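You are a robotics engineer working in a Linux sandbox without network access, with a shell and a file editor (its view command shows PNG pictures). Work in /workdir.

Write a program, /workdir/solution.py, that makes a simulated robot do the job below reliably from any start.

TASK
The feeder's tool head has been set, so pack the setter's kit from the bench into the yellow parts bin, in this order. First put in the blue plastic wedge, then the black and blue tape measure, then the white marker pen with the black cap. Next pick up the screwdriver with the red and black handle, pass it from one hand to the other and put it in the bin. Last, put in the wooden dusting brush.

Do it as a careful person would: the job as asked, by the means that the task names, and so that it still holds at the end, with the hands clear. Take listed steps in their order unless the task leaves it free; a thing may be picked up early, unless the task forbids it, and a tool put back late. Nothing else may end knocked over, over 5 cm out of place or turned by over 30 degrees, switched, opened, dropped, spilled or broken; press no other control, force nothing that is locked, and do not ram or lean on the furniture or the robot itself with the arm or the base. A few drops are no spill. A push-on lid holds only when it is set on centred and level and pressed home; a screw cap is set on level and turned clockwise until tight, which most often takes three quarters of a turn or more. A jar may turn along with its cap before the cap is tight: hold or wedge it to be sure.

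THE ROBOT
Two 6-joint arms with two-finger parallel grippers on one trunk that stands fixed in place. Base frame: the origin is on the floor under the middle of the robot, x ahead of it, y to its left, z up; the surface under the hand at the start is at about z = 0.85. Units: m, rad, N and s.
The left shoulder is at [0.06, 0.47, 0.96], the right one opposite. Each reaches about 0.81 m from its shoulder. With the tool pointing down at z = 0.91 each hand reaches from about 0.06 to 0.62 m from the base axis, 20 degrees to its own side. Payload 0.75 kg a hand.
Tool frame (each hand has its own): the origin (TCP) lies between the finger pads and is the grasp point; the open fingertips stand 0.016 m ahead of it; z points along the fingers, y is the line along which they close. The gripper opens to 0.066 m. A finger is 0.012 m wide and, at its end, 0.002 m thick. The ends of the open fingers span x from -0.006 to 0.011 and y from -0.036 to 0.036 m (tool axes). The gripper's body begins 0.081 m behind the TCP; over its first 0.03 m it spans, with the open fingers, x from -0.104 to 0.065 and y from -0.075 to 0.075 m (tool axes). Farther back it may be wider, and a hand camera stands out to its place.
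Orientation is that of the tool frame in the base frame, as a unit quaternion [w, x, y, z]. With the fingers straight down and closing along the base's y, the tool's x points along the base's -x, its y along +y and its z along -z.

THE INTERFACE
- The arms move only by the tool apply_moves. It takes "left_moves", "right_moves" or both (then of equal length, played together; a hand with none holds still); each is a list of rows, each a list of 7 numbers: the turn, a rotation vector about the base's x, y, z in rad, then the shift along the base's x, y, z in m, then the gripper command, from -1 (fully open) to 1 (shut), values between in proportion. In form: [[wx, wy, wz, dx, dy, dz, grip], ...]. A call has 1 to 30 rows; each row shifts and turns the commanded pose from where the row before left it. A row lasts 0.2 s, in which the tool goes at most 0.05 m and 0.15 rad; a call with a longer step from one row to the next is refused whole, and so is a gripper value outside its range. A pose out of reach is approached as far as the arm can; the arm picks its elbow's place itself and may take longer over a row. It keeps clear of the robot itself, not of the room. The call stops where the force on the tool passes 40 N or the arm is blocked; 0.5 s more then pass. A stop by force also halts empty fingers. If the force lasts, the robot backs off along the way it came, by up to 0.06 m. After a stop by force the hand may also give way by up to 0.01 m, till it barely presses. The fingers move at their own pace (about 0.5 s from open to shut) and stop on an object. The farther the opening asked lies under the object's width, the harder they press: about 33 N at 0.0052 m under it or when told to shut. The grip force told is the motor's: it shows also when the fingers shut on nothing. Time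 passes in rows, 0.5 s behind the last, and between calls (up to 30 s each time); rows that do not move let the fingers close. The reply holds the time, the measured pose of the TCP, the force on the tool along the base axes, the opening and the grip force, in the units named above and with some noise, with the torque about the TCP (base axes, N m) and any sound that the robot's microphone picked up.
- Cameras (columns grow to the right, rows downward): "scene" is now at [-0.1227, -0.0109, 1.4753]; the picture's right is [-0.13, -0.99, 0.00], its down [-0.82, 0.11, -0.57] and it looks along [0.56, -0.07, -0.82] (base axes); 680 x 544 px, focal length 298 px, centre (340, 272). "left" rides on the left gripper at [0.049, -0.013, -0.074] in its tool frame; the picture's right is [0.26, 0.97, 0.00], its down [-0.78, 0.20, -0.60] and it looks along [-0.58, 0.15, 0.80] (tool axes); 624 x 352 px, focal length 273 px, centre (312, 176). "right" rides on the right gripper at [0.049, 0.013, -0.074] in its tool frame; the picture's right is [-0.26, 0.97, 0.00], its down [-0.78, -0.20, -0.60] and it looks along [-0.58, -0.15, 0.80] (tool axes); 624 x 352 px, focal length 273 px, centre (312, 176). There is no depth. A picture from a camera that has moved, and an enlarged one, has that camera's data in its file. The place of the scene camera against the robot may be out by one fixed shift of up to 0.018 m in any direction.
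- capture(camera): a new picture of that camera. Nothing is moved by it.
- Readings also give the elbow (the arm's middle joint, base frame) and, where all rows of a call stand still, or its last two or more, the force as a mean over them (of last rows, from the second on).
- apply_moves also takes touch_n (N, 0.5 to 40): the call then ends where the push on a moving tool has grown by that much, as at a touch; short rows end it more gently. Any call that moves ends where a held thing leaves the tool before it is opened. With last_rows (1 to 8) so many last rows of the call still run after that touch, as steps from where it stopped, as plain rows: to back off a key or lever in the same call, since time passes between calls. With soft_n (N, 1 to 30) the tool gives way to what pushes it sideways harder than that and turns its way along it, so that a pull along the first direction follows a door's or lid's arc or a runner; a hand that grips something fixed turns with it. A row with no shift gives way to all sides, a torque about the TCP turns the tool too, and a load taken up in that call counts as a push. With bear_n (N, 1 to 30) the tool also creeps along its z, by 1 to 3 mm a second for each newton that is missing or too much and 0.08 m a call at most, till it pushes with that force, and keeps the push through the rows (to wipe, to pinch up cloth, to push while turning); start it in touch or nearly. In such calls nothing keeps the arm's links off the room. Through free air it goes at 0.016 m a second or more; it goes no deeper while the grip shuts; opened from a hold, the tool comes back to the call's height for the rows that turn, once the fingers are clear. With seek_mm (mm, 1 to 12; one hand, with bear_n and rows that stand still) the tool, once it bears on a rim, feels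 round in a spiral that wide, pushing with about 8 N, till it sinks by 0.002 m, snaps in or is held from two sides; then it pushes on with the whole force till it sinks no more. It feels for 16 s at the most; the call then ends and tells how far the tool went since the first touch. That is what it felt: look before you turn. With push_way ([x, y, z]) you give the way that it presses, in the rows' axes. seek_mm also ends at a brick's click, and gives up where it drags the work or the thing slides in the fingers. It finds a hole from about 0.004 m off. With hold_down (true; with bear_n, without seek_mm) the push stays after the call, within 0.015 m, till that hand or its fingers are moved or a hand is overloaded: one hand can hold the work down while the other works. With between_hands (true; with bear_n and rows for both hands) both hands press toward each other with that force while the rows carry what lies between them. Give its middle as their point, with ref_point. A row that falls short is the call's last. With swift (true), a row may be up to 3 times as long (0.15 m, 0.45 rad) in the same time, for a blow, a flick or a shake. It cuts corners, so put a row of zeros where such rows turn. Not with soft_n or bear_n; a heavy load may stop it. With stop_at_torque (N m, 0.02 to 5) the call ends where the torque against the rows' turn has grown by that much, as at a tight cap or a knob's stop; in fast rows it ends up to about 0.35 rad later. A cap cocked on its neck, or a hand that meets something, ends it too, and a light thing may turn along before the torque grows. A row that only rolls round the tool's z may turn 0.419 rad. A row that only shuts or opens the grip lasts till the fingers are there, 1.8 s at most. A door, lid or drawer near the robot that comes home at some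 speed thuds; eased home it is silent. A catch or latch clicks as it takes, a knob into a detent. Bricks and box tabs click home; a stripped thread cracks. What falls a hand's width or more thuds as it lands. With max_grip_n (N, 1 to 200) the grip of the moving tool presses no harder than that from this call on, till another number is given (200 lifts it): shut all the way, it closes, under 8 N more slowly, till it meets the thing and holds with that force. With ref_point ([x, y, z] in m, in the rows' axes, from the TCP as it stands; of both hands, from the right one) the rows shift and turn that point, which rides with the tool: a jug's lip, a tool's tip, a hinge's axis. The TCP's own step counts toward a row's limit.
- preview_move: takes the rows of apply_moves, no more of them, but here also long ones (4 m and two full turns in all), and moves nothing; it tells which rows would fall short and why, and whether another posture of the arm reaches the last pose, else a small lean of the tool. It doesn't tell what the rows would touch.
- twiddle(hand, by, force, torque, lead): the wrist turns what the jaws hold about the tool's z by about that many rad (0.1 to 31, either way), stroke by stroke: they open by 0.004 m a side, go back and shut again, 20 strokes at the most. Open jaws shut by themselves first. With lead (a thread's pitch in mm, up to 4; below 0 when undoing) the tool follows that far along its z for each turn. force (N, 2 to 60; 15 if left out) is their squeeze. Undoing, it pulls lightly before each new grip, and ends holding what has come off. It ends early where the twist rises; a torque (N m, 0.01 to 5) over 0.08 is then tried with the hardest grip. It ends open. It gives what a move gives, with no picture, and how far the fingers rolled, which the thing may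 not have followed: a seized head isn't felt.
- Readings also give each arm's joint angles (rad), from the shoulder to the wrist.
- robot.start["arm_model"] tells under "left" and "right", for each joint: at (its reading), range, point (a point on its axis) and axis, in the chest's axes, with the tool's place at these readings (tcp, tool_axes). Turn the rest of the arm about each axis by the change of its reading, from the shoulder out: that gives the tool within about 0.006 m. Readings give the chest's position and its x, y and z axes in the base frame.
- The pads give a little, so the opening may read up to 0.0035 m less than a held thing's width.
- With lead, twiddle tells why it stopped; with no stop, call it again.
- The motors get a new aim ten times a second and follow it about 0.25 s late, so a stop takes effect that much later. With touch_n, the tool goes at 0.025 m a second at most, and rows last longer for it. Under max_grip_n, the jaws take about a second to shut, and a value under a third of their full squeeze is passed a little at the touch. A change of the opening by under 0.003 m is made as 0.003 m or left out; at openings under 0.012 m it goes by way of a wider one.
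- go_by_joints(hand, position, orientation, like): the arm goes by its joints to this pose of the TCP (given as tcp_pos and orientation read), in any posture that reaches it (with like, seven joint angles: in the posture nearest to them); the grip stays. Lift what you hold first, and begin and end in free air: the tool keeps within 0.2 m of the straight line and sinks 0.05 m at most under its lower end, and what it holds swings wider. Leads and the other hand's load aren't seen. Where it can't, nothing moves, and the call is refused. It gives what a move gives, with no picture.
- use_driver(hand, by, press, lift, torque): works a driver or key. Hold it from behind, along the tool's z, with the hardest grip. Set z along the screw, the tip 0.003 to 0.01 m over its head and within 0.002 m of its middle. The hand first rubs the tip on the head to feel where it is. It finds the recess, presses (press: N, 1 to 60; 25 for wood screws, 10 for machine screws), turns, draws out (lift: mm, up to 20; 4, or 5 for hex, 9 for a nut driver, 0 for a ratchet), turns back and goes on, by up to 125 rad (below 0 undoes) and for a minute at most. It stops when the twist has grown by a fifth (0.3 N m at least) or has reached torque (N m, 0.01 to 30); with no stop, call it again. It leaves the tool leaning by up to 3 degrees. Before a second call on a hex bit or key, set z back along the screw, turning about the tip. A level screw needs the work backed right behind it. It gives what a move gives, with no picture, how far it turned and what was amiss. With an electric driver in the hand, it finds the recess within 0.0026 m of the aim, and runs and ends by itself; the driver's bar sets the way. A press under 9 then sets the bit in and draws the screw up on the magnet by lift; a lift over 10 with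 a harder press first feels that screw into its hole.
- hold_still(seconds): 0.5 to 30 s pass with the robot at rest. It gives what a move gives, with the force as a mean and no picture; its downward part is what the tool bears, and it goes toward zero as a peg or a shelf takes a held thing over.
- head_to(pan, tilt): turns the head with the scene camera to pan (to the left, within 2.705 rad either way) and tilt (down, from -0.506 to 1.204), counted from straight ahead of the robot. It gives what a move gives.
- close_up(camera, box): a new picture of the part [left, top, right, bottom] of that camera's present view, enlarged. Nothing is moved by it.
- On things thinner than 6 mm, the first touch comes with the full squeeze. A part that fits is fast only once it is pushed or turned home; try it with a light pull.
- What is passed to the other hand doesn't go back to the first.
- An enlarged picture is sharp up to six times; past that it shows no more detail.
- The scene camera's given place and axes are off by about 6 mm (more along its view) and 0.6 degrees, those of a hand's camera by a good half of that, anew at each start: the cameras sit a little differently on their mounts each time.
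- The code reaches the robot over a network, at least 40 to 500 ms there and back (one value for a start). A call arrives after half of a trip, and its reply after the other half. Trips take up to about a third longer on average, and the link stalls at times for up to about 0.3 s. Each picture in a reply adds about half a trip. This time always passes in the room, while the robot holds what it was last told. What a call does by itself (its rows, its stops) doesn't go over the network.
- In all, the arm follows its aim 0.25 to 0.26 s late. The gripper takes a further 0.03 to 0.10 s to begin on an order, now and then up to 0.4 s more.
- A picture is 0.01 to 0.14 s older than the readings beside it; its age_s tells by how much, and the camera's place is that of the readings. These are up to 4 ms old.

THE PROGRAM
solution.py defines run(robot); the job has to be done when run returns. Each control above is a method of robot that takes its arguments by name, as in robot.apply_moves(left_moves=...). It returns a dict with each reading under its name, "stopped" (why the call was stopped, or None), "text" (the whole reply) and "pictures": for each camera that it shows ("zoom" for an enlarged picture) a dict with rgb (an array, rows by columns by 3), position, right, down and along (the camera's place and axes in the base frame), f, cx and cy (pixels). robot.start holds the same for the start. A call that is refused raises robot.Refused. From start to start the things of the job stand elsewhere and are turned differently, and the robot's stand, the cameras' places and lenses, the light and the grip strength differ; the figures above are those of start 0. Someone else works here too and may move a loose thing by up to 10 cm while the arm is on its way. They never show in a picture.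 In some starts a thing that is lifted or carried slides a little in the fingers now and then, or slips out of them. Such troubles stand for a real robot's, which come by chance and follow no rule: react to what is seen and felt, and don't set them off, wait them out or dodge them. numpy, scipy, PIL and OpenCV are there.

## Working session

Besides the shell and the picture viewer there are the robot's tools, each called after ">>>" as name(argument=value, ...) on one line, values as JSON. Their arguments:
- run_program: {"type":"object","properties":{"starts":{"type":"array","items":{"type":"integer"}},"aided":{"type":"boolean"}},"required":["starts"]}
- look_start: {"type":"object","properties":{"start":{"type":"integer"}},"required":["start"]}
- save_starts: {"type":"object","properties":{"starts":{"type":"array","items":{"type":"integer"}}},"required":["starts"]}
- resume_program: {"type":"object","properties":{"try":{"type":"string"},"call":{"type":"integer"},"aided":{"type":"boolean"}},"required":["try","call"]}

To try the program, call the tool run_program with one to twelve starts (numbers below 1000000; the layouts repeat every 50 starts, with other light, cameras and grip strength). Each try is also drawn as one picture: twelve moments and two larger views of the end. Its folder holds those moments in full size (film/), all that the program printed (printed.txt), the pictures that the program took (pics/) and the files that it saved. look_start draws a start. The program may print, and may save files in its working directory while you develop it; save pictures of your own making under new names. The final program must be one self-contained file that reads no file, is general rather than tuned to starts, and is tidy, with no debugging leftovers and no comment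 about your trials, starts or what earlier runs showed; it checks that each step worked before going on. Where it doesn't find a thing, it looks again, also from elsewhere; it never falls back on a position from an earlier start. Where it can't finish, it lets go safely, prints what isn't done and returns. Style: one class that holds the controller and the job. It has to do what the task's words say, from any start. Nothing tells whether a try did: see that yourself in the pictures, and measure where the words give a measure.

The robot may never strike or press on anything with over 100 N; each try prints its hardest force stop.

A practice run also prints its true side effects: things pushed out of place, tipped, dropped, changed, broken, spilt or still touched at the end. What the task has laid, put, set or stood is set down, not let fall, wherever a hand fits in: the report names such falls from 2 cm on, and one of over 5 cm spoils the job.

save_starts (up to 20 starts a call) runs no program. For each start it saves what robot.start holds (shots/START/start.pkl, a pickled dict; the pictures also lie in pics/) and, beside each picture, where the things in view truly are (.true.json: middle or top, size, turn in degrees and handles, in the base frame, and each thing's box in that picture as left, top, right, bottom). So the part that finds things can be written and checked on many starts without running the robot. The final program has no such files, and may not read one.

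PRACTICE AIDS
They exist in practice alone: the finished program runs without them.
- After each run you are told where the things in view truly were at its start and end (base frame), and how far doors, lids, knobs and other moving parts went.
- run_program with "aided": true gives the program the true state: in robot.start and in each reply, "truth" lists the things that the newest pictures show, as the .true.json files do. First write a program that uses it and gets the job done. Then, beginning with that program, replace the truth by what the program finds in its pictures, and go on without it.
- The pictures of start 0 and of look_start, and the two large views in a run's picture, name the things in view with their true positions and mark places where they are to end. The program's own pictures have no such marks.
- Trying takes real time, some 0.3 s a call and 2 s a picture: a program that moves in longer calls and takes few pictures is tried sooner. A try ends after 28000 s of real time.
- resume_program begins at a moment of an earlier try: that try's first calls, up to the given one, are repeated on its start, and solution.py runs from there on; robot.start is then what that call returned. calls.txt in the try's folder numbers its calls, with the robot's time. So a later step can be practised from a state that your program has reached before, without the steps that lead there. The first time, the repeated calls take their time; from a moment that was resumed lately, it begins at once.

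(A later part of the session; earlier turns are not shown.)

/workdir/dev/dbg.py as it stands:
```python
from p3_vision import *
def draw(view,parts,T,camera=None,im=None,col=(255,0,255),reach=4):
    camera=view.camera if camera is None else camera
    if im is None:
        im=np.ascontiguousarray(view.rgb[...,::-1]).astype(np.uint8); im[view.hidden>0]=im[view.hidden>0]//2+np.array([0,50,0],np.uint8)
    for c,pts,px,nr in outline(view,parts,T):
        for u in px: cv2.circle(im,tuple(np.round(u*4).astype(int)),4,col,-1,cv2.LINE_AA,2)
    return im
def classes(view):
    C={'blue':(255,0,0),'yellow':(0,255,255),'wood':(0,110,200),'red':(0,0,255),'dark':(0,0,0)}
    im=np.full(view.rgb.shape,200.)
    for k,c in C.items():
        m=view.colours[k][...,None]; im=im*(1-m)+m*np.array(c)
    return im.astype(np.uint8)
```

```bash
cd /workdir; grep -l 'INSPECT brush False' runs/03[16]_start*/log.txt; f=$(grep -l 'INSPECT brush False' runs/03[16]_start*/log.txt | head -1); tail -22 $f | cut -c1-140; cd dev; r=$(basename $(dirname $f)); n=$(grep -B12 'INSPECT brush False' ../$f | grep ' view ' | awk '{print $4}' | tail -3 | tr '\n' ',' | sed 's/,$//'); python3 sv.py $r $n 3 520 n; sed -n '/def fuse/,/def forget_place/p' p6_job.py; awk 'length>120{print FILENAME": "FNR": "length}' p[1-6]*.py
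```

```text
runs/031_start28/log.txt
301 420.8       stage z 929 [0 1 0] [0. 0. 0.] F [12.5, -13.2, -1.4] lag -29 d 535
301 420.8 ease left [0 0 6] [-0.7 -0.7 -0. ] F [12.5, -13.2, -1.4]
302 420.8 view 63 left
302 420.8 hold brush q0.51 moved [1 1 1] [-0.6 -2.2 -1.3] gap 35.0 ERR [0 2 2] yaw -1 slope 20/24
303 420.8 view 64 scene
303 420.8   fuse bin q0.96 sh0.72 chi4  err [1 2] -0.7
303 420.8 RELEASE brush lowest 8 middle 36 balance 36
304 423.6 grip left 45 -> 45.0 0.1
310 431.4 view 65 left
310 431.4   fuse bin q0.98 sh0.84 chi1  err [1 2] -0.7
313 440.6 view 66 left
313 440.6   fuse bin q0.94 sh0.75 chi1  err [1 2] -0.7
315 447.2 view 67 scene
315 447.2   fuse bin q0.99 sh1.00 chi3  err [1 2] -0.7
315 447.2 INSPECT brush False wed[17  3  1] tap[ 1 -1  2] mar[ 2  3 -6] scr[ 1 -1  1] bru[-6  4 21] | fell 11 tilt 23
315 447.2 SURVEY brush
316 447.2 view 68 scene
316 447.2   fuse bin q0.99 sh1.00 chi2  err [1 2] -0.7
316 447.2   discover brush False
317 447.2 view 69 scene
317 447.2   discover brush False
317 447.2 errors [-0.7  0.1 -0.2  1.1 -0.8  0.9 -2.  -0.4  0.3  5.2 -0.  -3. ] [ 1 11 12] mount {'left': np.float64(1.0), 'right': np.float6
    def fuse(self, view, name, seen):
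        """Improves the whole estimate by a sighting, unless the two contradict each other."""
        noise = (16 if view.source == "scene" else 4) * seen.covariance + np.diag(SIGHT_DOUBT ** 2)
        change = np.zeros(len(self.covariance))
        steps = np.vstack([change, 1e-4 * np.eye(len(change))])
        for _ in range(2):
            values = self.apparent(view, name, seen.guess, change + steps)
            jacobian = (values[1:] - values[0]).T / 1e-4
            miss = seen.reading - values[0] + jacobian @ change
            doubt = jacobian @ self.covariance @ jacobian.T + noise
            gain = self.covariance @ jacobian.T @ np.linalg.inv(doubt)
            change = gain @ miss
        seen.surprise = miss @ np.linalg.solve(doubt, miss)
        if seen.surprise > 30:
            return False
        self.covariance = self.covariance - gain @ doubt @ gain.T
        self.errors = self.errors + change[:18]
        for other, P in self.poses.items():
            self.poses[other] = pivot(shifted(P, change[SLOTS[other]] * [1, 1, 0]), change[SLOTS[other]] * UP)
        return True

    def forget_place(self, name):
p5_plan.py: 56: 122
p6_job.py: 184: 122
p6_job.py: 439: 122
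p6_job.py: 483: 124
p6_job.py: 492: 123
p6_job.py: 535: 122
p6_job.py: 545: 123
p6_job.py: 554: 121
p6_job.py: 570: 121
p6_job.py: 582: 122
p6_job.py: 593: 133
```

View /workdir/tmp/a.png

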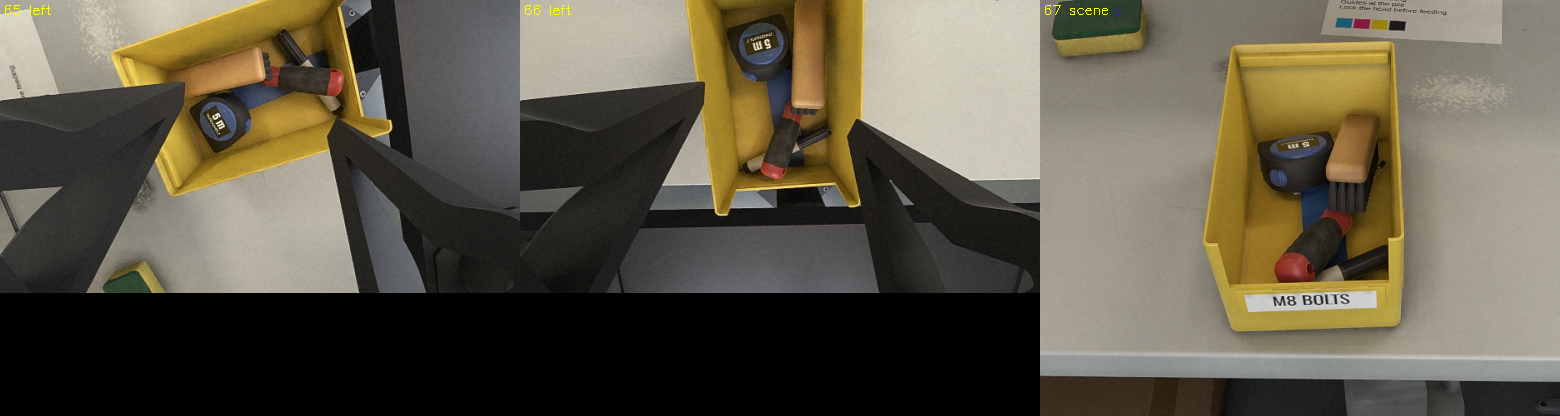

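```bash
cd /workdir/dev; cat mk.sh; wc -l p*.py debug.py; cat p6_job.py
```

```text
#!/bin/bash
cd /workdir/dev; ./build.sh p1_geom.py p2_model.py p3_vision.py p4_arm.py p5_plan.py p5b_bin.py p6_job.py "$@"; cd ..; python3 -c "import solution"; rm -rf __pycache__
  113 p1_geom.py
   98 p2_model.py
  270 p3_vision.py
   91 p4_arm.py
  158 p5_plan.py
  130 p5b_bin.py
  841 p6_job.py
  108 debug.py
 1809 total
from p5b_bin import *
#---8<---


# ---------------------------------------------------------------- the job

KIT = {"wedge": "blue wedge", "tape": "tape measure", "marker": "marker pen", "screwdriver": "screwdriver",
       "brush": "dusting brush"}
OTHER = {"left": "right", "right": "left"}
PARKED = {hand: pose([0.25, SHOULDER[hand][1], 1.16]) @ DOWN for hand in OTHER}
SAFE_HEIGHT = BIN_RIM + 0.035
STRAINED = 31                                           # the force reading from which an arm may have given way
HANDLE_ENDS = [(-0.064, -0.054), (-0.024, -0.014)]      # the two places where the screwdriver is held for the pass
BENCH_TILES = np.array([(x, y) for x in np.arange(0.24, 0.8, TILE) for y in np.arange(-0.64, 0.65, TILE)])

# What is estimated: each arm's joint offsets, the scene camera's shift and turn, each thing's x, y and heading.
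SLOTS = {"left": slice(0, 6), "right": slice(6, 12), "scene": slice(12, 18),
         **{name: slice(18 + 3 * i, 21 + 3 * i) for i, name in enumerate(SHAPES)}}
JOINT_DOUBT, JOINT_DRIFT = np.radians([0.8, 0.9, 0.9, 2.2, 2.2, 2.2]), np.radians([0.08, 0.12, 0.12, 0.25, 0.25, 0.25])
SCENE_DOUBT, PLACE_DOUBT = np.array([0.011, 0.011, 0.013, 0.01, 0.01, 0.01]), np.array([0.05, 0.05, 0.3])
SIGHT_DOUBT = np.array([0.001, 0.001, 0.001, 0.005, 0.005, 0.005])
HOLD_DOUBT = np.array([0.003, 0.001, 0.0015, 0.015, 0.05, 0.015])


class KitPacker:
    """Packs the setter's kit into the parts bin."""

    def __init__(self, robot):
        self.robot, self.readings = robot, robot.start
        self.rng = np.random.default_rng(0)
        self.gaps = dict.fromkeys(OTHER, FULL_GAP)      # the openings last asked for
        self.commands = {hand: joints_for(hand, self.reported(hand)) for hand in OTHER}     # the angles last asked for
        self.unsure = set(OTHER)                        # the arms that may be holding another pose than that
        self.held = dict.fromkeys(OTHER)                # for each hand, the name and the hold of what it carries
        self.poses = {}                                 # the bin, and the things that lie on the bench
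        self.packed = {}                                # the things in the bin, with their poses in its frame
        self.reserved = []                              # places in the bin that are kept for a later thing
        self.felt = []                                  # places in the bin where a load met something unseen
        self.taker = None                               # the hand that the screwdriver has been passed to
        self.regrasps = dict.fromkeys(KIT, 2)           # how often a thing may still be set down for a better hold
        self.errors = np.zeros(18)
        self.covariance = np.diag(np.concatenate([JOINT_DOUBT, JOINT_DOUBT, SCENE_DOUBT] + [PLACE_DOUBT] * 6) ** 2)
        self.given_mounts = {hand: inverse(self.reported(hand)) @ camera_pose(robot.start["pictures"][hand])
                             for hand in OTHER}
        self.mounts, self.mount_match = dict(self.given_mounts), dict.fromkeys(OTHER, 0.7)
        self.vouched = set()                            # things that a close look misses although they are there
        self.ruled_out = []                             # places where something else was taken for a thing
        self.practised = set()                          # the hands whose cameras have seen the bin
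        self.whites = {"left": [], "right": [], "scene": []}
        self.scene = None                               # the scene camera's whole view

    # ------------------------------------------------------------ moving

    def reported(self, hand):
        w, x, y, z = self.readings[hand + "_orientation"]
        return pose(self.readings[hand + "_tcp_pos"], Rotation.from_quat([x, y, z, w]).as_rotvec())

    def joints(self, hand):
        return joints_for(hand, self.reported(hand)) + self.errors[SLOTS[hand]]

    def tool(self, hand):
        """Where the tool truly is."""
        return forward(hand, self.joints(hand))

    def gap(self, hand):
        return self.readings[hand + "_finger_gap"]

    def holding(self, hand):
        return self.held[hand] is not None and self.gap(hand) > 0.003

    def outer_points(self, hand):
        """The hand and what it carries, as points in the tool frame."""
        points, held = hand_cloud(self.gap(hand)), self.held[hand]
        return np.vstack([points, apply(held.hold, CLOUDS[held.name])]) if held else points

    def send(self, hand, rows):
        """Plays rows of turns and shifts. False if they were stopped or fell short."""
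        grip = 1 - 2 * self.gaps[hand] / FULL_GAP
        moves = [[float(value) for value in (*row, grip)] for row in rows]
        self.readings = self.robot.apply_moves(**{hand + "_moves": moves})
        self.unsure |= {arm for arm in OTHER if np.linalg.norm(self.readings[arm + "_force"]) > STRAINED}
        if self.readings["stopped"] is None and "out of reach" not in self.readings["text"]:
            return True
        self.commands[hand], self.unsure = joints_for(hand, self.reported(hand)), set(OTHER)
        self.reset_command(hand)
        return False

    def open_to(self, hand, gap):
        """Sets the fingers' opening, and waits till they have come to rest; 0 grips."""
        self.gaps[hand] = min(gap, FULL_GAP)
        for _ in range(4):
            before = self.gap(hand)
            self.send(hand, np.zeros((3, 6)))
            if min(abs(self.gap(hand) - before), abs(self.gap(hand) - self.gaps[hand])) < 0.002:
                break

    def reset_command(self, hand):
        """Makes the pose that the arm is told to hold a known one: the pose that it is in."""
        for _ in range(3):
            joints = joints_for(hand, self.reported(hand))
            try:
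                self.readings = self.robot.go_by_joints(hand=hand, position=self.readings[hand + "_tcp_pos"],
                                                        orientation=self.readings[hand + "_orientation"],
                                                        like=self.readings[hand + "_joint angles"])
            except self.robot.Refused:
                return
            self.commands[hand] = joints
            if self.readings["stopped"] is None:
                self.unsure.discard(hand)
                return

    def follow(self, hand, path):
        """Moves through these true poses, each joint's command leading it by what it lags. False if it was stopped."""
        joints = np.vstack([self.joints(hand), joints_for(hand, np.asarray(path))]) - self.errors[SLOTS[hand]]
        ways = np.clip(np.diff(joints, axis=0) / 0.003, -1, 1)
        commands = np.vstack([self.commands[hand], joints + lead(hand, joints, np.vstack([ways[0], ways]))])
        poses = paced(hand, commands)
        self.commands[hand] = commands[-1]
        for first in range(0, len(poses) - 1, 30):
            part = poses[first:first + 31]
            rows = np.hstack([turn_between(part[:-1], part[1:]), np.diff(part[:, :3, 3], axis=0)])
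            if not self.send(hand, rows):
                return False
        if self.tool(hand)[2, 3] < path[-1][2, 3] - 0.013:
            self.reset_command(hand)
        return True

    def pressing(self, hand):
        """Whether the tool stays further above its command than friction could hold it."""
        return (self.reported(hand) - forward(hand, self.commands[hand]))[2, 3] > 0.006

    def settle(self, hand, goal, tolerance=0.002):
        """Works off what the soft joints leave of a move."""
        aim = goal
        for _ in range(3):
            if distance(self.tool(hand), goal) < tolerance or self.pressing(hand):
                break
            aim = shifted(aim, np.clip(0.6 * (goal - self.tool(hand))[:3, 3], -0.003, 0.003))
            self.follow(hand, [within_reach(hand, aim, FULL_REACH)])

    def ease_to(self, hand, goal):
        """Goes straight to a pose in short stages, and stops where the tool is held back. Returns what is left."""
        stages = line(hand, self.tool(hand), goal, 0.005)
        for stage in np.vstack([stages[-4::-3][::-1], stages[-3:]]):
            moved = self.follow(hand, [stage])
            miss = (self.tool(hand) - stage)[:3, 3]
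            if not moved or self.pressing(hand) or miss[2] > 0.008 or np.linalg.norm(miss) > 0.02:
                break
        else:
            self.settle(hand, goal)
        if self.pressing(hand) or distance(self.tool(hand), goal) > 0.004:
            self.follow(hand, [self.lifted(hand, 0.003)])
        return distance(self.tool(hand), goal)

    def lifted(self, hand, angle):
        """The tool's pose with the arm raised at the shoulder alone, which takes it off whatever it rests on."""
        return forward(hand, self.joints(hand) - [0, angle, 0, 0, 0, 0])

    def aloft(self, hand, T):
        """T raised till the hand and its load would pass over the bin."""
        for _ in range(3):
            lack = np.maximum(SAFE_HEIGHT - apply(T, self.outer_points(hand))[..., 2].min(-1), 0)
            T = within_reach(hand, shifted(T, np.multiply.outer(lack, UP)))
        return T

    def rise(self, hand):
        self.follow(hand, [self.lifted(hand, 0.025)])
        self.follow(hand, line(hand, self.tool(hand), self.aloft(hand, self.tool(hand)), 0.015))

    def draw_back(self, hand, by):
        self.follow(hand, line(hand, self.tool(hand), backed(self.tool(hand), by), 0.01))

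    def travel(self, hand, goal, clearance=0.03):
        """Goes to a pose in free air, over whatever stands in the way. False if the load was lost or it is stuck."""
        heights = relief(self.poses.items(), 0.7 * clearance)
        if hand in self.unsure:
            self.reset_command(hand)
        for _ in range(3):
            now = self.tool(hand)
            path = forward(hand, np.linspace(self.joints(hand), joints_for(hand, goal), 24))
            if headroom(heights, path, self.outer_points(hand)).min() < clearance:
                first, last = self.aloft(hand, now), self.aloft(hand, goal)
                across = forward(hand, np.linspace(joints_for(hand, first), joints_for(hand, last), 24))
                path = np.vstack([line(hand, now, first, 0.015), self.aloft(hand, across), line(hand, last, goal, 0.015)])
            arrived = self.follow(hand, path)
            if self.held[hand] and not self.holding(hand):
                return False
            if arrived:
                return True
            self.rise(hand)
        return False

    def park(self, hand):
        """Takes a hand out of the way; with a load it stays well over the bench."""
        goal = self.aloft(hand, shifted(PARKED[hand], [0.13, 0, -0.1])) if self.held[hand] else PARKED[hand]
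        if distance(self.tool(hand), goal) > 0.04:
            self.travel(hand, goal)

    # ------------------------------------------------------------ seeing

    def camera(self, view, errors):
        """Where a view was truly taken from, given these errors."""
        own = errors[..., SLOTS[view.source]]
        if view.source == "scene":
            return view.given @ pose(own[..., :3], own[..., 3:])
        return forward(view.source, view.joints + own) @ self.mounts[view.source]

    def hand_view(self, hand):
        view = make_view(self.robot.capture(camera=hand)["pictures"][hand], self.whites[hand])
        view.source, view.joints = hand, joints_for(hand, view.camera @ inverse(self.given_mounts[hand]))
        if self.mount_match[hand] < 0.95 and self.gap(hand) > FULL_GAP - 0.002:
            self.measure_mount(view)
        view.camera = self.mounts[hand]
        for _, points in finger_shape(self.gap(hand), whole=True):
            paint(view.blind, project(view, points))
        view.blind = cv2.dilate(view.blind, np.ones((9, 9), np.uint8))
        self.covariance[SLOTS[hand], SLOTS[hand]] += np.diag(JOINT_DRIFT ** 2)
        return view

    def measure_mount(self, view):
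        """Finds how a hand's camera sits, from the open fingers in its picture."""
        hand = view.source
        view.camera, view.hidden = self.given_mounts[hand], np.ones_like(view.blind)
        view.hidden[:-72, 70:-70] = 0
        seen = fit(view, finger_shape(self.gap(hand)), np.eye(4), [0.002, 0.002, 0.004] + [0.003] * 3,
                   (24, 14, 8, 5, 4), frame=view.camera)
        if seen.matched > self.mount_match[hand]:
            self.mounts[hand], self.mount_match[hand] = inverse(seen.pose) @ view.camera, seen.matched

    def scene_view(self, points=None):
        """The scene camera's picture, enlarged to show these points if any are given."""
        if points is None:
            picture = self.robot.capture(camera="scene")["pictures"]["scene"]
        else:
            pixels, size = project(self.scene, points), np.array(self.scene.blind.shape[::-1])
            half = size / 2 * np.clip((np.ptp(pixels, axis=0) / size).max(), 0.25, 1)
            middle = np.clip((pixels.min(0) + pixels.max(0)) / 2, half, size - half)
            box = [int(edge) for edge in (*(middle - half), *(middle + half))]
            picture = self.robot.close_up(camera="scene", box=box)["pictures"]["zoom"]
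        view = make_view(picture, self.whites["scene"])
        view.source, view.given = "scene", view.camera
        view.camera = self.camera(view, self.errors)
        for hand in OTHER:
            for points in arm_solids(hand, self.joints(hand), self.gap(hand)):
                paint(view.blind, project(view, points))
        view.blind &= cv2.dilate((view.colours["dark"] > 0.1).astype(np.uint8), np.ones((7, 7), np.uint8))
        return view

    def aim(self, view, name):
        """Readies a view for a look at one thing: whatever else is known in it counts as hidden."""
        view.camera, view.hidden = self.camera(view, self.errors), view.blind.copy()
        others = list(self.poses.items())
        others += [(held.name, self.tool(hand) @ held.hold) for hand, held in self.held.items() if held]
        carried = [held.name for held in self.held.values() if held]
        for other, T in others:
            in_front = name != "bin" and name not in carried or other in carried
            if other != name and in_front:
                middle = corners(SHAPES[other]).mean(0)
                paint(view.hidden, project(view, apply(T, middle + (corners(SHAPES[other]) - middle) * 1.06)))

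    def apparent(self, view, name, guess, change):
        """How a thing would appear moved from the guess (shift and turn), were the estimate changed like this."""
        own = change[..., SLOTS[name]]
        P = pivot(shifted(self.poses[name], own * [1, 1, 0]), own * UP)
< truncated lines 277-570 >
...      best, total = minimise(cost, ranges, self.rng)
        return Record(hand=hand, goal=placing(hand, held.name, held.hold, bench, *best[2:, None])[0][0], cost=total)

    def plan_pass(self, giver):
        """Where the hands meet: the giver's pose, and the taker's pose on the screwdriver."""
        taker, hold = OTHER[giver], self.held[giver].hold
        gripped, here = pinched(hold), self.tool(giver)[:3, 3]
        spans = [(low, high) for low, high in ((-0.08, gripped - 0.038), (gripped + 0.038, -0.01)) if low < high]
        onward = self.plan_hold(taker, "screwdriver", spans)
        new_hold, rolls = onward.hold, np.radians(np.arange(0, 361, 10))
        room = room_between_hands(hold, new_hold, rolls)
        heights = np.maximum(relief(self.poses.items(), 0.03), CLUTTER)
        sweep = np.vstack([cloud(HAND_BODY + finger_shape(FULL_GAP), 120) - back * UP for back in (0, 0.04, 0.08, 0.12)])

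        def meeting(x, y, z, yaw, slope, roll, between):
            S = pose(np.stack([x, y, z], -1)) @ about(2, yaw) @ about(1, slope) @ pose([0.05, 0, 0]) @ about(0, roll)
            return {giver: S @ inverse(hold), taker: S @ about(0, between) @ inverse(new_hold)}

        def cost(x, y, z, yaw, slope, roll, between):
            poses = meeting(x, y, z, yaw, slope, roll, between)
            total = 3 * np.maximum(0.018 - np.interp(between, rolls, room), 0) + 0.02 * slope ** 2
            total += 0.1 * (z - BENCH) + 0.25 * np.maximum(0.36 - x, 0)
            total += 3 * np.maximum(0.04 - headroom(heights, poses[giver] @ hold, CLOUDS["screwdriver"]), 0)
            for hand, T in poses.items():
                total += strain(hand, T) + strain(hand, backed(T, 0.12)) + 0.02 * np.maximum(0.3 - joint_room(hand, T), 0)
                total += 3 * np.maximum(0.035 - headroom(heights, T, sweep), 0)
                total += 0.1 * np.maximum(0.4 + T[..., 1, 2] * np.sign(SHOULDER[hand][1]), 0)
                total += 0.3 * np.maximum(0.35 + T[..., 2, 2], 0)
            way = here + np.multiply.outer([0.4, 0.6, 0.8, 1, 1, 1], np.stack([x, y, z], -1) - here)
            over_bin = (BIN_INSIDE + 0.05 - np.abs(apply(inverse(self.poses["bin"]), way)[..., :2])).min(-1)
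            return total + 0.06 * np.maximum(over_bin, 0).sum(0)

        ranges = [(0.28, 0.58), (-0.35, 0.35), (0.92, 1.15), (-3.2, 3.2), (-0.5, 0.5), (-3.2, 3.2), (0, 2 * np.pi)]
        best, total = minimise(cost, ranges, self.rng)
        poses = meeting(*best)
        return Record(giver=poses[giver], on_thing=inverse(poses[giver] @ hold) @ poses[taker], onward=onward, cost=total, best=best)

    def choose_grasp(self, name, margin):
        """The best grasp of either hand, or None."""
        spans = {hand: np.linalg.norm(self.poses[name][:3, 3] - SHOULDER[hand]) for hand in OTHER}
        plans = []
        for hand in sorted(OTHER, key=lambda hand: (name == "screwdriver" and hand != self.taker, spans[hand])):
            if spans[hand] < 0.78 and not any(plan.cost < EASY_FALL for plan in plans):
                plans += [plan for plan in [self.plan_grasp(hand, name, margin)] if plan.possible]
                if plans and name == "screwdriver" and self.taker:
                    break
        return min(plans, key=lambda plan: plan.cost, default=None)

    # ------------------------------------------------------------ handling

    def take_up(self, hand, name, hold):
        """Notes a hand's load: how it was gripped, and how it was last seen to sit."""
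        self.held[hand] = Record(name=name, gripped=hold, hold=hold)

    def approach(self, name, plan):
        """Comes down over a thing with two looks at it. False if it or the bin isn't where the plan needs it."""
        hand = plan.hand
        top = apply(self.poses[name], CLOUDS[name])[:, 2].max()
        for aside, height in ((0.03, 0.1), (0.005, 0.04)):
            G = self.poses[name] @ plan.on_thing
            T, ahead = G, np.array([-aside, 0, top + height - G[2, 3]])
            for _ in range(3):
                T = within_reach(hand, shifted(T, G[:3, 3] - apply(T, [ahead])[0]))
            room = headroom(relief(self.poses.items(), 0.012), T, hand_cloud(FULL_GAP))
            self.travel(hand, within_reach(hand, shifted(T, max(0.015 - room, 0) * UP)), clearance=height / 4)
            if height > 0.05:
                self.locate("bin", self.bin_close_up())
            view = self.hand_view(hand)
            self.take_stock(view, name)
            if not self.locate(name, view) and name not in self.vouched:
                self.recheck(hand, name)
                return False
            if any(distance(self.poses[key], P) > 0.02 or angle_between(self.poses[key], P) > 0.2
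                   for key, P in plan.planned_for.items()):
                return False
        return True

    def pick(self, name):
        """Picks a thing up from the bench. Returns the hand that has it, or None."""
        if name not in self.poses:
            self.find(name)
        plan = self.choose_grasp(name, 0.008) or self.choose_grasp(name, 0.004)
        if plan is None:
            if self.doubted(name, self.poses[name]):
                raise RuntimeError(f"neither hand can get at the {KIT[name]}")
            self.ruled_out.append((name, self.poses.pop(name)))
            return None
        hand = plan.hand
        self.park(OTHER[hand])
        if hand not in self.practised:
            self.view_bin(hand, 3)
        self.open_to(hand, FULL_GAP)
        if not self.approach(name, plan):
            return None
        G = self.poses[name] @ plan.on_thing
        self.open_to(hand, plan.gap)
        self.follow(hand, [within_reach(hand, shifted(G, (self.tool(hand) - G)[2, 3] * UP), FULL_REACH)])
        if self.ease_to(hand, G) < 0.008:
            missed = (inverse(G) @ self.tool(hand))[:3, 3] * [1, 0, 1]
            self.open_to(hand, 0)
            if abs(self.gap(hand) - plan.width) < 0.009:
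                self.take_up(hand, name, shifted(plan.hold, -missed))
                del self.poses[name]
                self.follow(hand, line(hand, self.tool(hand), within_reach(hand, shifted(G, 0.06 * UP)), 0.015))
                return hand if self.check_hold(hand) else None
            self.open_to(hand, plan.gap)
        self.rise(hand)
        self.survey()
        return None

    def set_down(self, plan):
        """Lays a hand's load on the bench."""
        hand, goal, held = plan.hand, plan.goal, self.held[plan.hand]
        if self.travel(hand, within_reach(hand, shifted(goal, 0.05 * UP))) and self.check_hold(hand):
            lowest = apply(goal, self.outer_points(hand))[:, 2].min()
            self.ease_to(hand, within_reach(hand, shifted(goal, (BENCH + 0.001 - lowest) * UP), FULL_REACH))
            if self.holding(hand):
                self.poses[held.name] = settled(held.name, self.let_go(hand, self.gap(hand) + 0.02), relief([], 0))
                self.forget_place(held.name)

    def regrasp(self, hand, cost):
        """Lays a load down again if it would go into the bin clearly better with a fresh hold. True if it did."""
        name = self.held[hand].name
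        if self.regrasps[name] == 0:
            return False
        hands = [hand] if name == "screwdriver" else OTHER
        best = min((self.plan_hold(taker, name, [HOLDS[name].span]) for taker in hands), key=lambda plan: plan.cost)
        if best.cost > cost - 0.008:
            return False
        self.regrasps[name] -= 1
        plan = self.plan_setting_down(hand, OTHER[hand] if name == "screwdriver" and not self.taker else best.hand)
        if plan.cost > 0.04:
            return False
        self.set_down(plan)
        return True

    def pass_on(self, giver):
        """Passes the screwdriver to the other hand. Returns that hand, or None if it was lost or laid down again."""
        taker, held = OTHER[giver], self.held[giver]
        self.park(taker)
        if taker not in self.practised:
            self.view_bin(taker, 3)
            self.park(taker)
        self.open_to(taker, FULL_GAP)
        for _ in range(4):
            plan, planned_hold, B = self.plan_pass(giver), held.hold, self.poses["bin"]
            if plan.onward.fall > 0.06 and self.regrasp(giver, plan.onward.cost) or not self.travel(giver, plan.giver):
                return None
            self.settle(giver, plan.giver, 0.005)
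            self.locate("bin", self.bin_close_up())
            if not self.check_hold(giver):
                return None
            if (distance(held.hold, planned_hold) > 0.012 or angle_between(held.hold, planned_hold) > 0.2
                    or distance(self.poses["bin"], B) > 0.02):
                continue
            if self.reach_for_offer(taker, plan.on_thing):
                self.take_up(taker, held.name, inverse(plan.on_thing))
                self.held[giver], self.taker = None, taker
                self.open_to(giver, FULL_GAP)
                self.draw_back(giver, 0.12)
                self.park(giver)
                return taker if self.check_hold(taker) else None
            self.open_to(taker, FULL_GAP)
            self.draw_back(taker, 0.1)
            self.park(taker)
            if not self.holding(giver):
                return None
        self.set_down(self.plan_setting_down(giver, giver))
        return None

    def reach_for_offer(self, taker, on_thing):
        """Grips what the other hand holds out, after a close look at it. True if the fingers have it."""
        giver = OTHER[taker]
        held = self.held[giver]
        offered = self.tool(giver) @ held.hold
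        self.travel(taker, backed(offered @ on_thing, 0.12))
        self.follow(taker, [backed(offered @ on_thing, 0.05)])
        self.settle(taker, backed(offered @ on_thing, 0.05))
        view = self.hand_view(taker)
        view.camera, view.hidden = self.camera(view, self.errors), view.blind
        for _, points in finger_shape(self.gap(giver), whole=True):
            paint(view.hidden, project(view, apply(self.tool(giver), before_lens(view, self.tool(giver), points))))
        seen = held.offer = sight(view, held.name, offered, [0.005, 0.005, 0.005, 0.03, 0.03, 0.03])
        goal = (seen.pose if seen.quality > 0.4 else offered) @ on_thing
        self.settle(taker, backed(goal, 0.04))
        if not self.holding(giver) or self.ease_to(taker, goal) > 0.008:
            return False
        self.open_to(taker, 0)
        return 0.02 < self.gap(taker) < 0.04

    def put_in(self, hand):
        """Sets a hand's load down in the bin. False if the load was lost, or laid on the bench for a better hold."""
        held, self.felt = self.held[hand], []
        for attempt in range(7):
            margin = 0.006 + 0.0005 * attempt
            plan = self.plan_placing(hand, margin)
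            if (plan.fall > EASY_FALL or plan.cost > 0.08) and self.regrasp(hand, plan.cost):
                return False
            if plan.cost > 0.15:
                break
            if not self.travel(hand, self.aloft(hand, plan.goal)) or not self.check_hold(hand):
                return False
            if not self.locate("bin", self.bin_close_up(), held.view):
                self.park(hand)
                if not self.locate("bin", self.bin_close_up()):
                    self.survey()
                continue
            final = self.plan_placing(hand, margin, near=plan)
            over = self.aloft(hand, final.goal)
            if final.cost > plan.cost + 0.012 or distance(over, self.tool(hand)) > 0.05:
                continue
            self.follow(hand, [over])
            self.settle(hand, over)
            short = self.ease_to(hand, final.goal)
            if not self.check_hold(hand):
                return False
            self.locate("bin", self.bin_close_up())
            P, in_bin = self.tool(hand) @ held.hold, inverse(self.poses["bin"])
            within = np.all(np.abs(apply(in_bin @ P, CLOUDS[held.name])[:, :2]) < BIN_INSIDE + 0.012)
            allowed = max(SAFE_FALL, final.fall + 0.006) + 0.01 * max(attempt - 2, 0)
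            if within and P[2, 3] - final.pit.lowest < allowed:
                floor = self.bin_floor(self.packed)
                self.packed[held.name] = in_bin @ settled(held.name, self.let_go(hand, final.pit.gap), floor)
                return True
            if within and short > 0.004:
                self.felt.append((held.name, in_bin @ shifted(P, -np.ptp(CLOUDS[held.name][:, 2]) * UP)))
            self.rise(hand)
            if not self.check_hold(hand):
                return False
        self.set_down(self.plan_setting_down(hand, hand))
        return False

    def let_go(self, hand, gap):
        """Opens the fingers just so far and draws the hand away. Returns the pose in which the load was let go."""
        P = self.tool(hand) @ self.held[hand].hold
        self.open_to(hand, gap)
        self.held[hand] = None
        self.draw_back(hand, 0.03)
        self.rise(hand)
        return P

    def pack(self, name):
        """Gets one thing into the bin, starting over from wherever it is after a step that failed."""
        self.reserve_room(name)
        for _ in range(12):
            hand = next((hand for hand in OTHER if self.held[hand]), None) or self.pick(name)
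            if hand and name == "screwdriver" and hand != self.taker:
                hand = self.pass_on(hand)
            if hand and self.put_in(hand):
                if self.inspect(hand, name) or not self.survey(name):
                    return
                del self.packed[name]
            for hand in OTHER:
                if self.held[hand] and not self.holding(hand):
                    self.held[hand] = None
                    self.open_to(hand, FULL_GAP)
                    if not self.survey(name) and self.inspect(hand, name):
                        early = " before it was passed" if name == "screwdriver" and not self.taker else ""
                        print(f"The {KIT[name]} slipped out of the fingers into the bin{early}.")
                        return
        raise RuntimeError(f"the {KIT[name]} doesn't get into the bin")

    def run(self):
        try:
            for hand in OTHER:
                self.park(hand)
            self.readings = self.robot.head_to(pan=0.0, tilt=0.85)
            self.scene = self.scene_view()
            if not self.discover(self.scene, "bin", BENCH_TILES):
                self.find("bin")
            self.survey("wedge", "brush", "screwdriver", "marker", "tape")
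            for name in KIT:
                self.pack(name)
        except (RuntimeError, self.robot.Refused) as trouble:
            print(f"Stopped: {trouble}. Not packed:", ", ".join(KIT[name] for name in KIT if name not in self.packed))
            for hand in OTHER:
                if self.holding(hand):
                    self.set_down(self.plan_setting_down(hand, hand))
        for hand in OTHER:
            self.park(hand)


def run(robot):
    KitPacker(robot).run()
```

```bash
cd /workdir/dev; sed -n 272,572p p6_job.py
```

```text
        steps = np.vstack([change, 1e-4 * np.eye(len(change))])
        for _ in range(2):
            values = self.apparent(view, name, seen.guess, change + steps)
            jacobian = (values[1:] - values[0]).T / 1e-4
            miss = seen.reading - values[0] + jacobian @ change
            doubt = jacobian @ self.covariance @ jacobian.T + noise
            gain = self.covariance @ jacobian.T @ np.linalg.inv(doubt)
            change = gain @ miss
        seen.surprise = miss @ np.linalg.solve(doubt, miss)
        if seen.surprise > 30:
            return False
        self.covariance = self.covariance - gain @ doubt @ gain.T
        self.errors = self.errors + change[:18]
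        for other, P in self.poses.items():
            self.poses[other] = pivot(shifted(P, change[SLOTS[other]] * [1, 1, 0]), change[SLOTS[other]] * UP)
        return True

    def forget_place(self, name):
        """Makes a thing's place as uncertain as before it was first seen."""
        self.covariance[SLOTS[name], :] = self.covariance[:, SLOTS[name]] = 0
        self.covariance[SLOTS[name], SLOTS[name]] = np.diag(PLACE_DOUBT ** 2)

    def accept(self, view, name, seen):
        """Takes a sighting in; if it isn't where the thing was thought to be, the thing has been moved."""
        if name in self.poses and self.fuse(view, name, seen):
            return True
        before = dict(self.poses), self.covariance.copy()
        self.poses[name] = seen.guess
        self.forget_place(name)
        if self.fuse(view, name, seen):
            return True
        self.poses, self.covariance = before
        return False

    def spread(self, view):
        """How far a thing may appear shifted and turned from where it is looked for."""
        own = np.diag(self.covariance)[SLOTS[view.source]]
        lean = 0.02 + np.sqrt(own[3:].mean())
        return np.array([0.012, 0.012, 0.2 * lean, lean, lean, 0.12])

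    def confirm(self, view, name):
        """Looks for a thing just where it is thought to be."""
        self.aim(view, name)
        seen = sight(view, name, self.poses[name], self.spread(view))
        if seen.quality < 0.65 or seen.shown < 0.25:
            return False
        return self.accept(view, name, seen) if seen.shown > 0.55 else self.fuse(view, name, seen)

    def discover(self, view, name, places):
        """Looks for a thing around these places, lying in any way. The plain wedge has look-alikes to be wary of."""
        self.aim(view, name)
        rests, least = resting_poses(name), 0.78 if name == "wedge" else 0.58
        seen = search(view, name, rests[:1], places, self.spread(view))
        if len(rests) > 1 and (seen is None or seen.quality < max(least, 0.7)):
            seen = search(view, name, rests, places, self.spread(view))
        if seen is None or seen.shown < 0.55 or seen.quality < (0.9 if self.doubted(name, seen.pose) else least):
            return False
        return self.accept(view, name, seen)

    def doubted(self, name, P):
        return any(other == name and distance(P, place) < 0.025 for other, place in self.ruled_out)

    def locate(self, name, *views):
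        """Looks for a thing where it was, and then as far around as someone may have moved it."""
        around = self.poses[name][:2, 3] + TILE / 2 * np.array([(-1, -1), (-1, 1), (1, -1), (1, 1)])
        return (any([self.confirm(view, name) for view in views])
                or any(self.discover(view, name, around) for view in views))

    def take_stock(self, view, *apart_from):
        """Uses whichever known things a view shows to improve the estimate."""
        for name in list(self.poses):
            if name not in apart_from:
                self.confirm(view, name)

    def survey(self, *names):
        """Looks over both halves of the bench with the arms out of the way. True if these things are found."""
        for hand in OTHER:
            self.park(hand)
        for sides in ((-0.08, 0.62), (-0.62, 0.08)):
            view = self.scene_view(block((0.25, 0.75), sides, [BENCH]))
            places = BENCH_TILES[np.abs(BENCH_TILES[:, 1] - np.mean(sides)) < 0.42]
            for name in list(self.poses):
                if sides[0] < self.poses[name][1, 3] < sides[1]:
                    self.locate(name, view)
            for name in names:
                if name not in self.poses:
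                    self.discover(view, name, places)
        return all(name in self.poses for name in names)

    def lookouts(self, hand, spot):
        """Poses from which a hand's camera looks down on a spot of the bench, well apart and the best first."""
        toward = np.arctan2(*(SHOULDER[hand][:2] - spot)[::-1])
        lean, yaw = (grid.ravel() for grid in np.meshgrid(np.arange(0, 0.9, 0.04), np.arange(-np.pi, np.pi, 0.2)))
        rays = pose([*spot, BENCH]) @ about(2, toward) @ about(1, lean) @ about(2, yaw) @ DOWN @ pose(-0.34 * UP)
        poses = rays @ inverse(self.mounts[hand] @ about(0, 0.22))
        costs = strain(hand, poses) + 0.02 * lean + 0.02 * np.maximum(0.3 - joint_room(hand, poses), 0)
        costs += np.maximum(SAFE_HEIGHT - apply(poses, hand_cloud(FULL_GAP))[..., 2].min(-1), 0)
        while costs.min() < 0.03:
            best = costs.argmin()
            costs[np.cos(yaw - yaw[best]) > 0.6] = np.inf
            yield poses[best]

    def find(self, name):
        """Looks for a thing everywhere: with the scene camera, then from above with the hands' cameras."""
        self.survey(name)
        spots = np.array([(x, y) for y in (0.12, -0.12, 0.36, -0.36, 0.58, -0.58) for x in (0.6, 0.36)])
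        if "bin" in self.poses:
            spots = spots[np.argsort(np.linalg.norm(spots - self.poses["bin"][:2, 3] - [0.12, 0], axis=1))]
        for spot in spots:
            if name in self.poses:
                return
            hand = "left" if spot[1] > 0 else "right"
            self.park(OTHER[hand])
            for T in itertools.islice(self.lookouts(hand, spot), 1):
                self.travel(hand, T)
                view = self.hand_view(hand)
                self.take_stock(view)
                self.discover(view, name, BENCH_TILES[np.linalg.norm(BENCH_TILES - spot, axis=1) < 0.3])
        if name not in self.poses:
            raise RuntimeError(f"the {KIT.get(name, name)} is nowhere to be seen within reach")

    def recheck(self, hand, name):
        """Looks from above for a thing that a close look has missed; if it isn't there, it has to be found anew."""
        before = self.poses[name]
        for T in itertools.islice(self.lookouts(hand, before[:2, 3]), 3):
            self.travel(hand, T)
            if self.locate(name, self.hand_view(hand)):
                if distance(self.poses[name], before) < 0.015:
                    self.vouched.add(name)
                return
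        self.ruled_out.append((name, self.poses.pop(name)))

    def bin_close_up(self):
        """The scene camera's picture of the bin and of where it may have been moved to."""
        return self.scene_view(self.poses["bin"][:3, 3] + block((-0.17, 0.17), (-0.2, 0.2), [0]))

    def view_bin(self, hand, count):
        """Views of the bin from above with an empty hand, which also tell that arm's errors."""
        self.park(OTHER[hand])
        self.open_to(hand, FULL_GAP)
        views = []
        for T in itertools.islice(self.lookouts(hand, self.poses["bin"][:2, 3]), count):
            self.travel(hand, T)
            views.append(self.hand_view(hand))
            if self.locate("bin", views[-1]):
                self.practised.add(hand)
            self.take_stock(views[-1], "bin")
        return views

    def bin_floor(self, names):
        """The height map of the bin's floor with these of its contents, without the walls."""
        return relief([(name, self.poses["bin"] @ self.packed[name]) for name in names], 0.002, BIN_FLOOR)

    def inspect(self, hand, name):
        """Looks into the bin from above and from the head, and notes how things lie. False if this one isn't seen."""
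        views = self.view_bin(hand, 2)
        self.park(hand)
        views.append(self.bin_close_up())
        self.locate("bin", views[-1])
        B = self.poses["bin"]
        for view in views:
            view.camera = self.camera(view, self.errors)
            prepare(view, B, distance(view.camera, shifted(B, -0.05 * UP)))
            view.hidden = view.blind | ~view.on_bin | (silhouette(view, B, BIN_MOUTH) == 0)
        contents, evidence = {name: np.eye(4), **self.packed}, {}
        for each in [*contents, name]:
            contents[each], evidence[each] = lay(views, B, each, contents, self.rng)
        self.packed.update({each: contents[each] for each in contents if evidence[each] > (0.8 if each == name else 0.3)})
        return evidence[name] > 0.8

    def check_hold(self, hand):
        """Tells whether a hand still has its load, and measures how that now sits between the fingers."""
        if not self.holding(hand):
            return False
        held, view = self.held[hand], self.hand_view(hand)
        view.hidden, held.view = view.blind, view

        def outlined(guess):
            seen = fit(view, SHAPES[held.name], guess, HOLD_DOUBT, (30, 20, 14, 9, 7, 6), np.eye(4))
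            return seen.pose, judge(view, held.name, seen).quality * (held.name != "marker")

        hold, quality = outlined(held.gripped)
        if quality < 0.75:
            B = inverse(self.tool(hand)) @ self.poses["bin"]
            prepare(view, B, 0.08)
            contents = [(name, B @ T) for name, T in self.packed.items()]
            slid, better = seat(view, held.name, held.hold, contents, self.rng)
            refined, new_quality = outlined(slid)
            if new_quality > max(quality + 0.12, 0.5):
                hold = held.gripped = refined
            elif quality < 0.5:
                hold = slid if better > 0.08 or held.name == "marker" else held.hold
        held.hold, held.quality = hold, quality
        return True

    # ------------------------------------------------------------ planning

    def pit(self, name, width, margin=0.006):
        """What the planning of a placing needs to know of the bin and its contents."""
        B = self.poses["bin"]
        contents = [(other, B @ T) for other, T in [*self.packed.items(), *self.felt, *self.reserved]]
        return Record(pose=B, heights=np.maximum(relief([("bin", B)], margin), relief(contents, 0.002)),
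                      inside=BIN_INSIDE - 0.003, gap=width + 0.008,
                      lowest=min(rest[2, 3] for rest in resting_poses(name)) + BIN_FLOOR - BENCH,
                      aside={"wedge": 0.03, "tape": 0.25}.get(name, 0), lengthwise=0.005 * (name == "wedge"))

    def plan_hold(self, hand, name, spans):
        """The hold, within one of these spans, with which a hand would best set a thing down in the bin."""
        pit = self.pit(name, width_between_fingers(name, fresh_hold(name, np.mean(spans), 0, 0)))

        def cost(along, pitch, flip, *place):
            return placing(hand, name, fresh_hold(name, along, pitch, flip), pit, *place)[1] + hold_cost(name, along, pitch)

        plans = [minimise(cost, [span, (-0.7, 0.7), (-1, 1)] + PLACE_RANGES, self.rng) for span in spans]
        best, total = min(plans, key=lambda plan: plan[1])
        hold = fresh_hold(name, *best[:3])
        T, _, fall = placing(hand, name, hold, pit, *best[3:, None])
        return Record(hand=hand, cost=total, hold=hold, fall=fall[0], let_go=T[0] @ hold)

    def reserve_room(self, name):
        """Keeps room in the bin: the tall tape measure stays off the screwdriver's lane, the wedge off the tape's spot."""
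        self.reserved = []
        if name in ("wedge", "tape"):
            taker = "right" if self.poses.get("screwdriver", PARKED["right"])[1, 3] > 0 else "left"
            self.reserve("screwdriver", self.plan_hold(taker, "screwdriver", HANDLE_ENDS))
        if name == "wedge":
            plans = [self.plan_hold(hand, "tape", [HOLDS["tape"].span]) for hand in OTHER]
            self.reserve("tape", min(plans, key=lambda plan: plan.cost + 0.005 * (plan.hand == taker)))

    def reserve(self, name, plan):
        self.reserved = [(name, inverse(self.poses["bin"]) @ settled(name, plan.let_go, self.bin_floor([])))]

    def plan_grasp(self, hand, name, margin):
        """The grasp that suits the thing's place on the bench and its way from there into the bin."""
        P, span, onward = self.poses[name], HOLDS[name].span, 0.0
        to_pass = name == "screwdriver" and hand != self.taker
        if to_pass:
            taking = self.plan_hold(OTHER[hand], name, HANDLE_ENDS)
            end = HANDLE_ENDS[0][0] if pinched(taking.hold) > np.mean(span) else HANDLE_ENDS[1][1]
            span, onward = (end - 0.001, end + 0.001), taking.cost
        width = width_between_fingers(name, grasp_poses(name, P, np.mean(span)[None], *np.zeros((3, 1)))[1][0])
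        others = relief([(other, T) for other, T in self.poses.items() if other != name], margin)
        bench = Record(gap=width + 3.5 * margin, heights=np.maximum(others, relief([(name, P)], margin / 2)))
        bench.cluttered, pit = np.maximum(bench.heights, CLUTTER), self.pit(name, width)

        def cost(along, pitch, roll, flip, *place):
            G, hold = grasp_poses(name, P, along, pitch, roll, flip)
            total = grasp_cost(hand, bench, G, roll) + hold_cost(name, along, pitch)
            return total + placing(hand, name, hold, pit, *place)[1] if place else total

        ranges = [span, (-0.8, 0.8), (-0.7, 0.7) if margin < 0.008 else (-0.45, 0.45), (-1, 1)]
        best, total = minimise(cost, ranges if to_pass else ranges + PLACE_RANGES, self.rng)
        if total > 0.12:
            best = minimise(cost, ranges, self.rng)[0]
        G, hold = (poses[0] for poses in grasp_poses(name, P, *best[:4, None]))
        return Record(hand=hand, cost=total + onward, onward=onward, on_thing=inverse(P) @ G, hold=hold, gap=bench.gap,
                      width=width_between_fingers(name, hold), possible=grasp_cost(hand, bench, G, 0) < 0.06,
                      planned_for={key: self.poses[key] for key in (name, "bin")}, best=best)

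    def plan_placing(self, hand, margin, near=None):
        """The tool's pose for setting its load down in the bin; near is an earlier plan to stay close to."""
        held = self.held[hand]
        pit = self.pit(held.name, self.gap(hand) + 0.002, margin)
        ranges = PLACE_RANGES if near is None else near.best[:, None] + np.outer([0.012, 0.012, 0.15, 0.2, 0.15], [-1, 1])
        best, cost = minimise(lambda *place: placing(hand, held.name, held.hold, pit, *place)[1], ranges, self.rng,
                              rounds=60 if near is None else 25)
        goal, _, fall = placing(hand, held.name, held.hold, pit, *best[:, None])
        return Record(best=best, cost=cost, goal=goal[0], fall=fall[0], pit=pit)

    def plan_setting_down(self, hand, taker):
        """The tool's pose for laying its load on a bare part of the bench where the taker can pick it up."""
        held = self.held[hand]
        cells = np.dstack([CELLS, np.full(GRID_SIZE, BENCH)])
        bare = np.max([sample(view.colours["white"], project(view, cells)) for view in (self.scene, self.scene_view())], 0)
        bare = cv2.medianBlur((bare > 0.5).astype(np.uint8), 5) & (CELLS[..., 0] < 0.5)
        heights = np.maximum(widened(np.where(bare, BENCH, BENCH + 0.02).astype(np.float32), 0.015),
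                             relief(self.poses.items(), 0.025))
        bench = Record(pose=np.eye(4), heights=heights, cluttered=np.maximum(heights, CLUTTER), inside=np.ones(2),
                       gap=FULL_GAP, lowest=resting_poses(held.name)[0][2, 3], aside=0, lengthwise=0)

        def cost(pitch, flip, x, y, yaw, slope, roll):
            G = pose(np.stack([x, y, 0 * x + BENCH + 0.012], -1)) @ about(2, yaw) @ gripping(np.zeros(3), pitch, flip)
            return (placing(hand, held.name, held.hold, bench, x, y, yaw, slope, roll)[1] + 0.1 * np.maximum(0.34 - x, 0)
                    + 0.3 * grasp_cost(taker, bench, G, 0) + 0.01 * pitch ** 2 + 0.02 * roll ** 2 + 0.005 * np.abs(y))

        ranges = [(-0.6, 0.6), (-1, 1), (0.26, 0.48), (-0.45, 0.45), (-3.3, 3.3), (-0.3, 0.3), (-0.3, 0.3)]
        best, total = minimise(cost, ranges, self.rng)
        return Record(hand=hand, goal=placing(hand, held.name, held.hold, bench, *best[2:, None])[0][0], cost=total)

    def plan_pass(self, giver):
        """Where the hands meet: the giver's pose, and the taker's pose on the screwdriver."""
        taker, hold = OTHER[giver], self.held[giver].hold
        gripped, here = pinched(hold), self.tool(giver)[:3, 3]
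        spans = [(low, high) for low, high in ((-0.08, gripped - 0.038), (gripped + 0.038, -0.01)) if low < high]
        onward = self.plan_hold(taker, "screwdriver", spans)
        new_hold, rolls = onward.hold, np.radians(np.arange(0, 361, 10))
        room = room_between_hands(hold, new_hold, rolls)
        heights = np.maximum(relief(self.poses.items(), 0.03), CLUTTER)
        sweep = np.vstack([cloud(HAND_BODY + finger_shape(FULL_GAP), 120) - back * UP for back in (0, 0.04, 0.08, 0.12)])

        def meeting(x, y, z, yaw, slope, roll, between):
```

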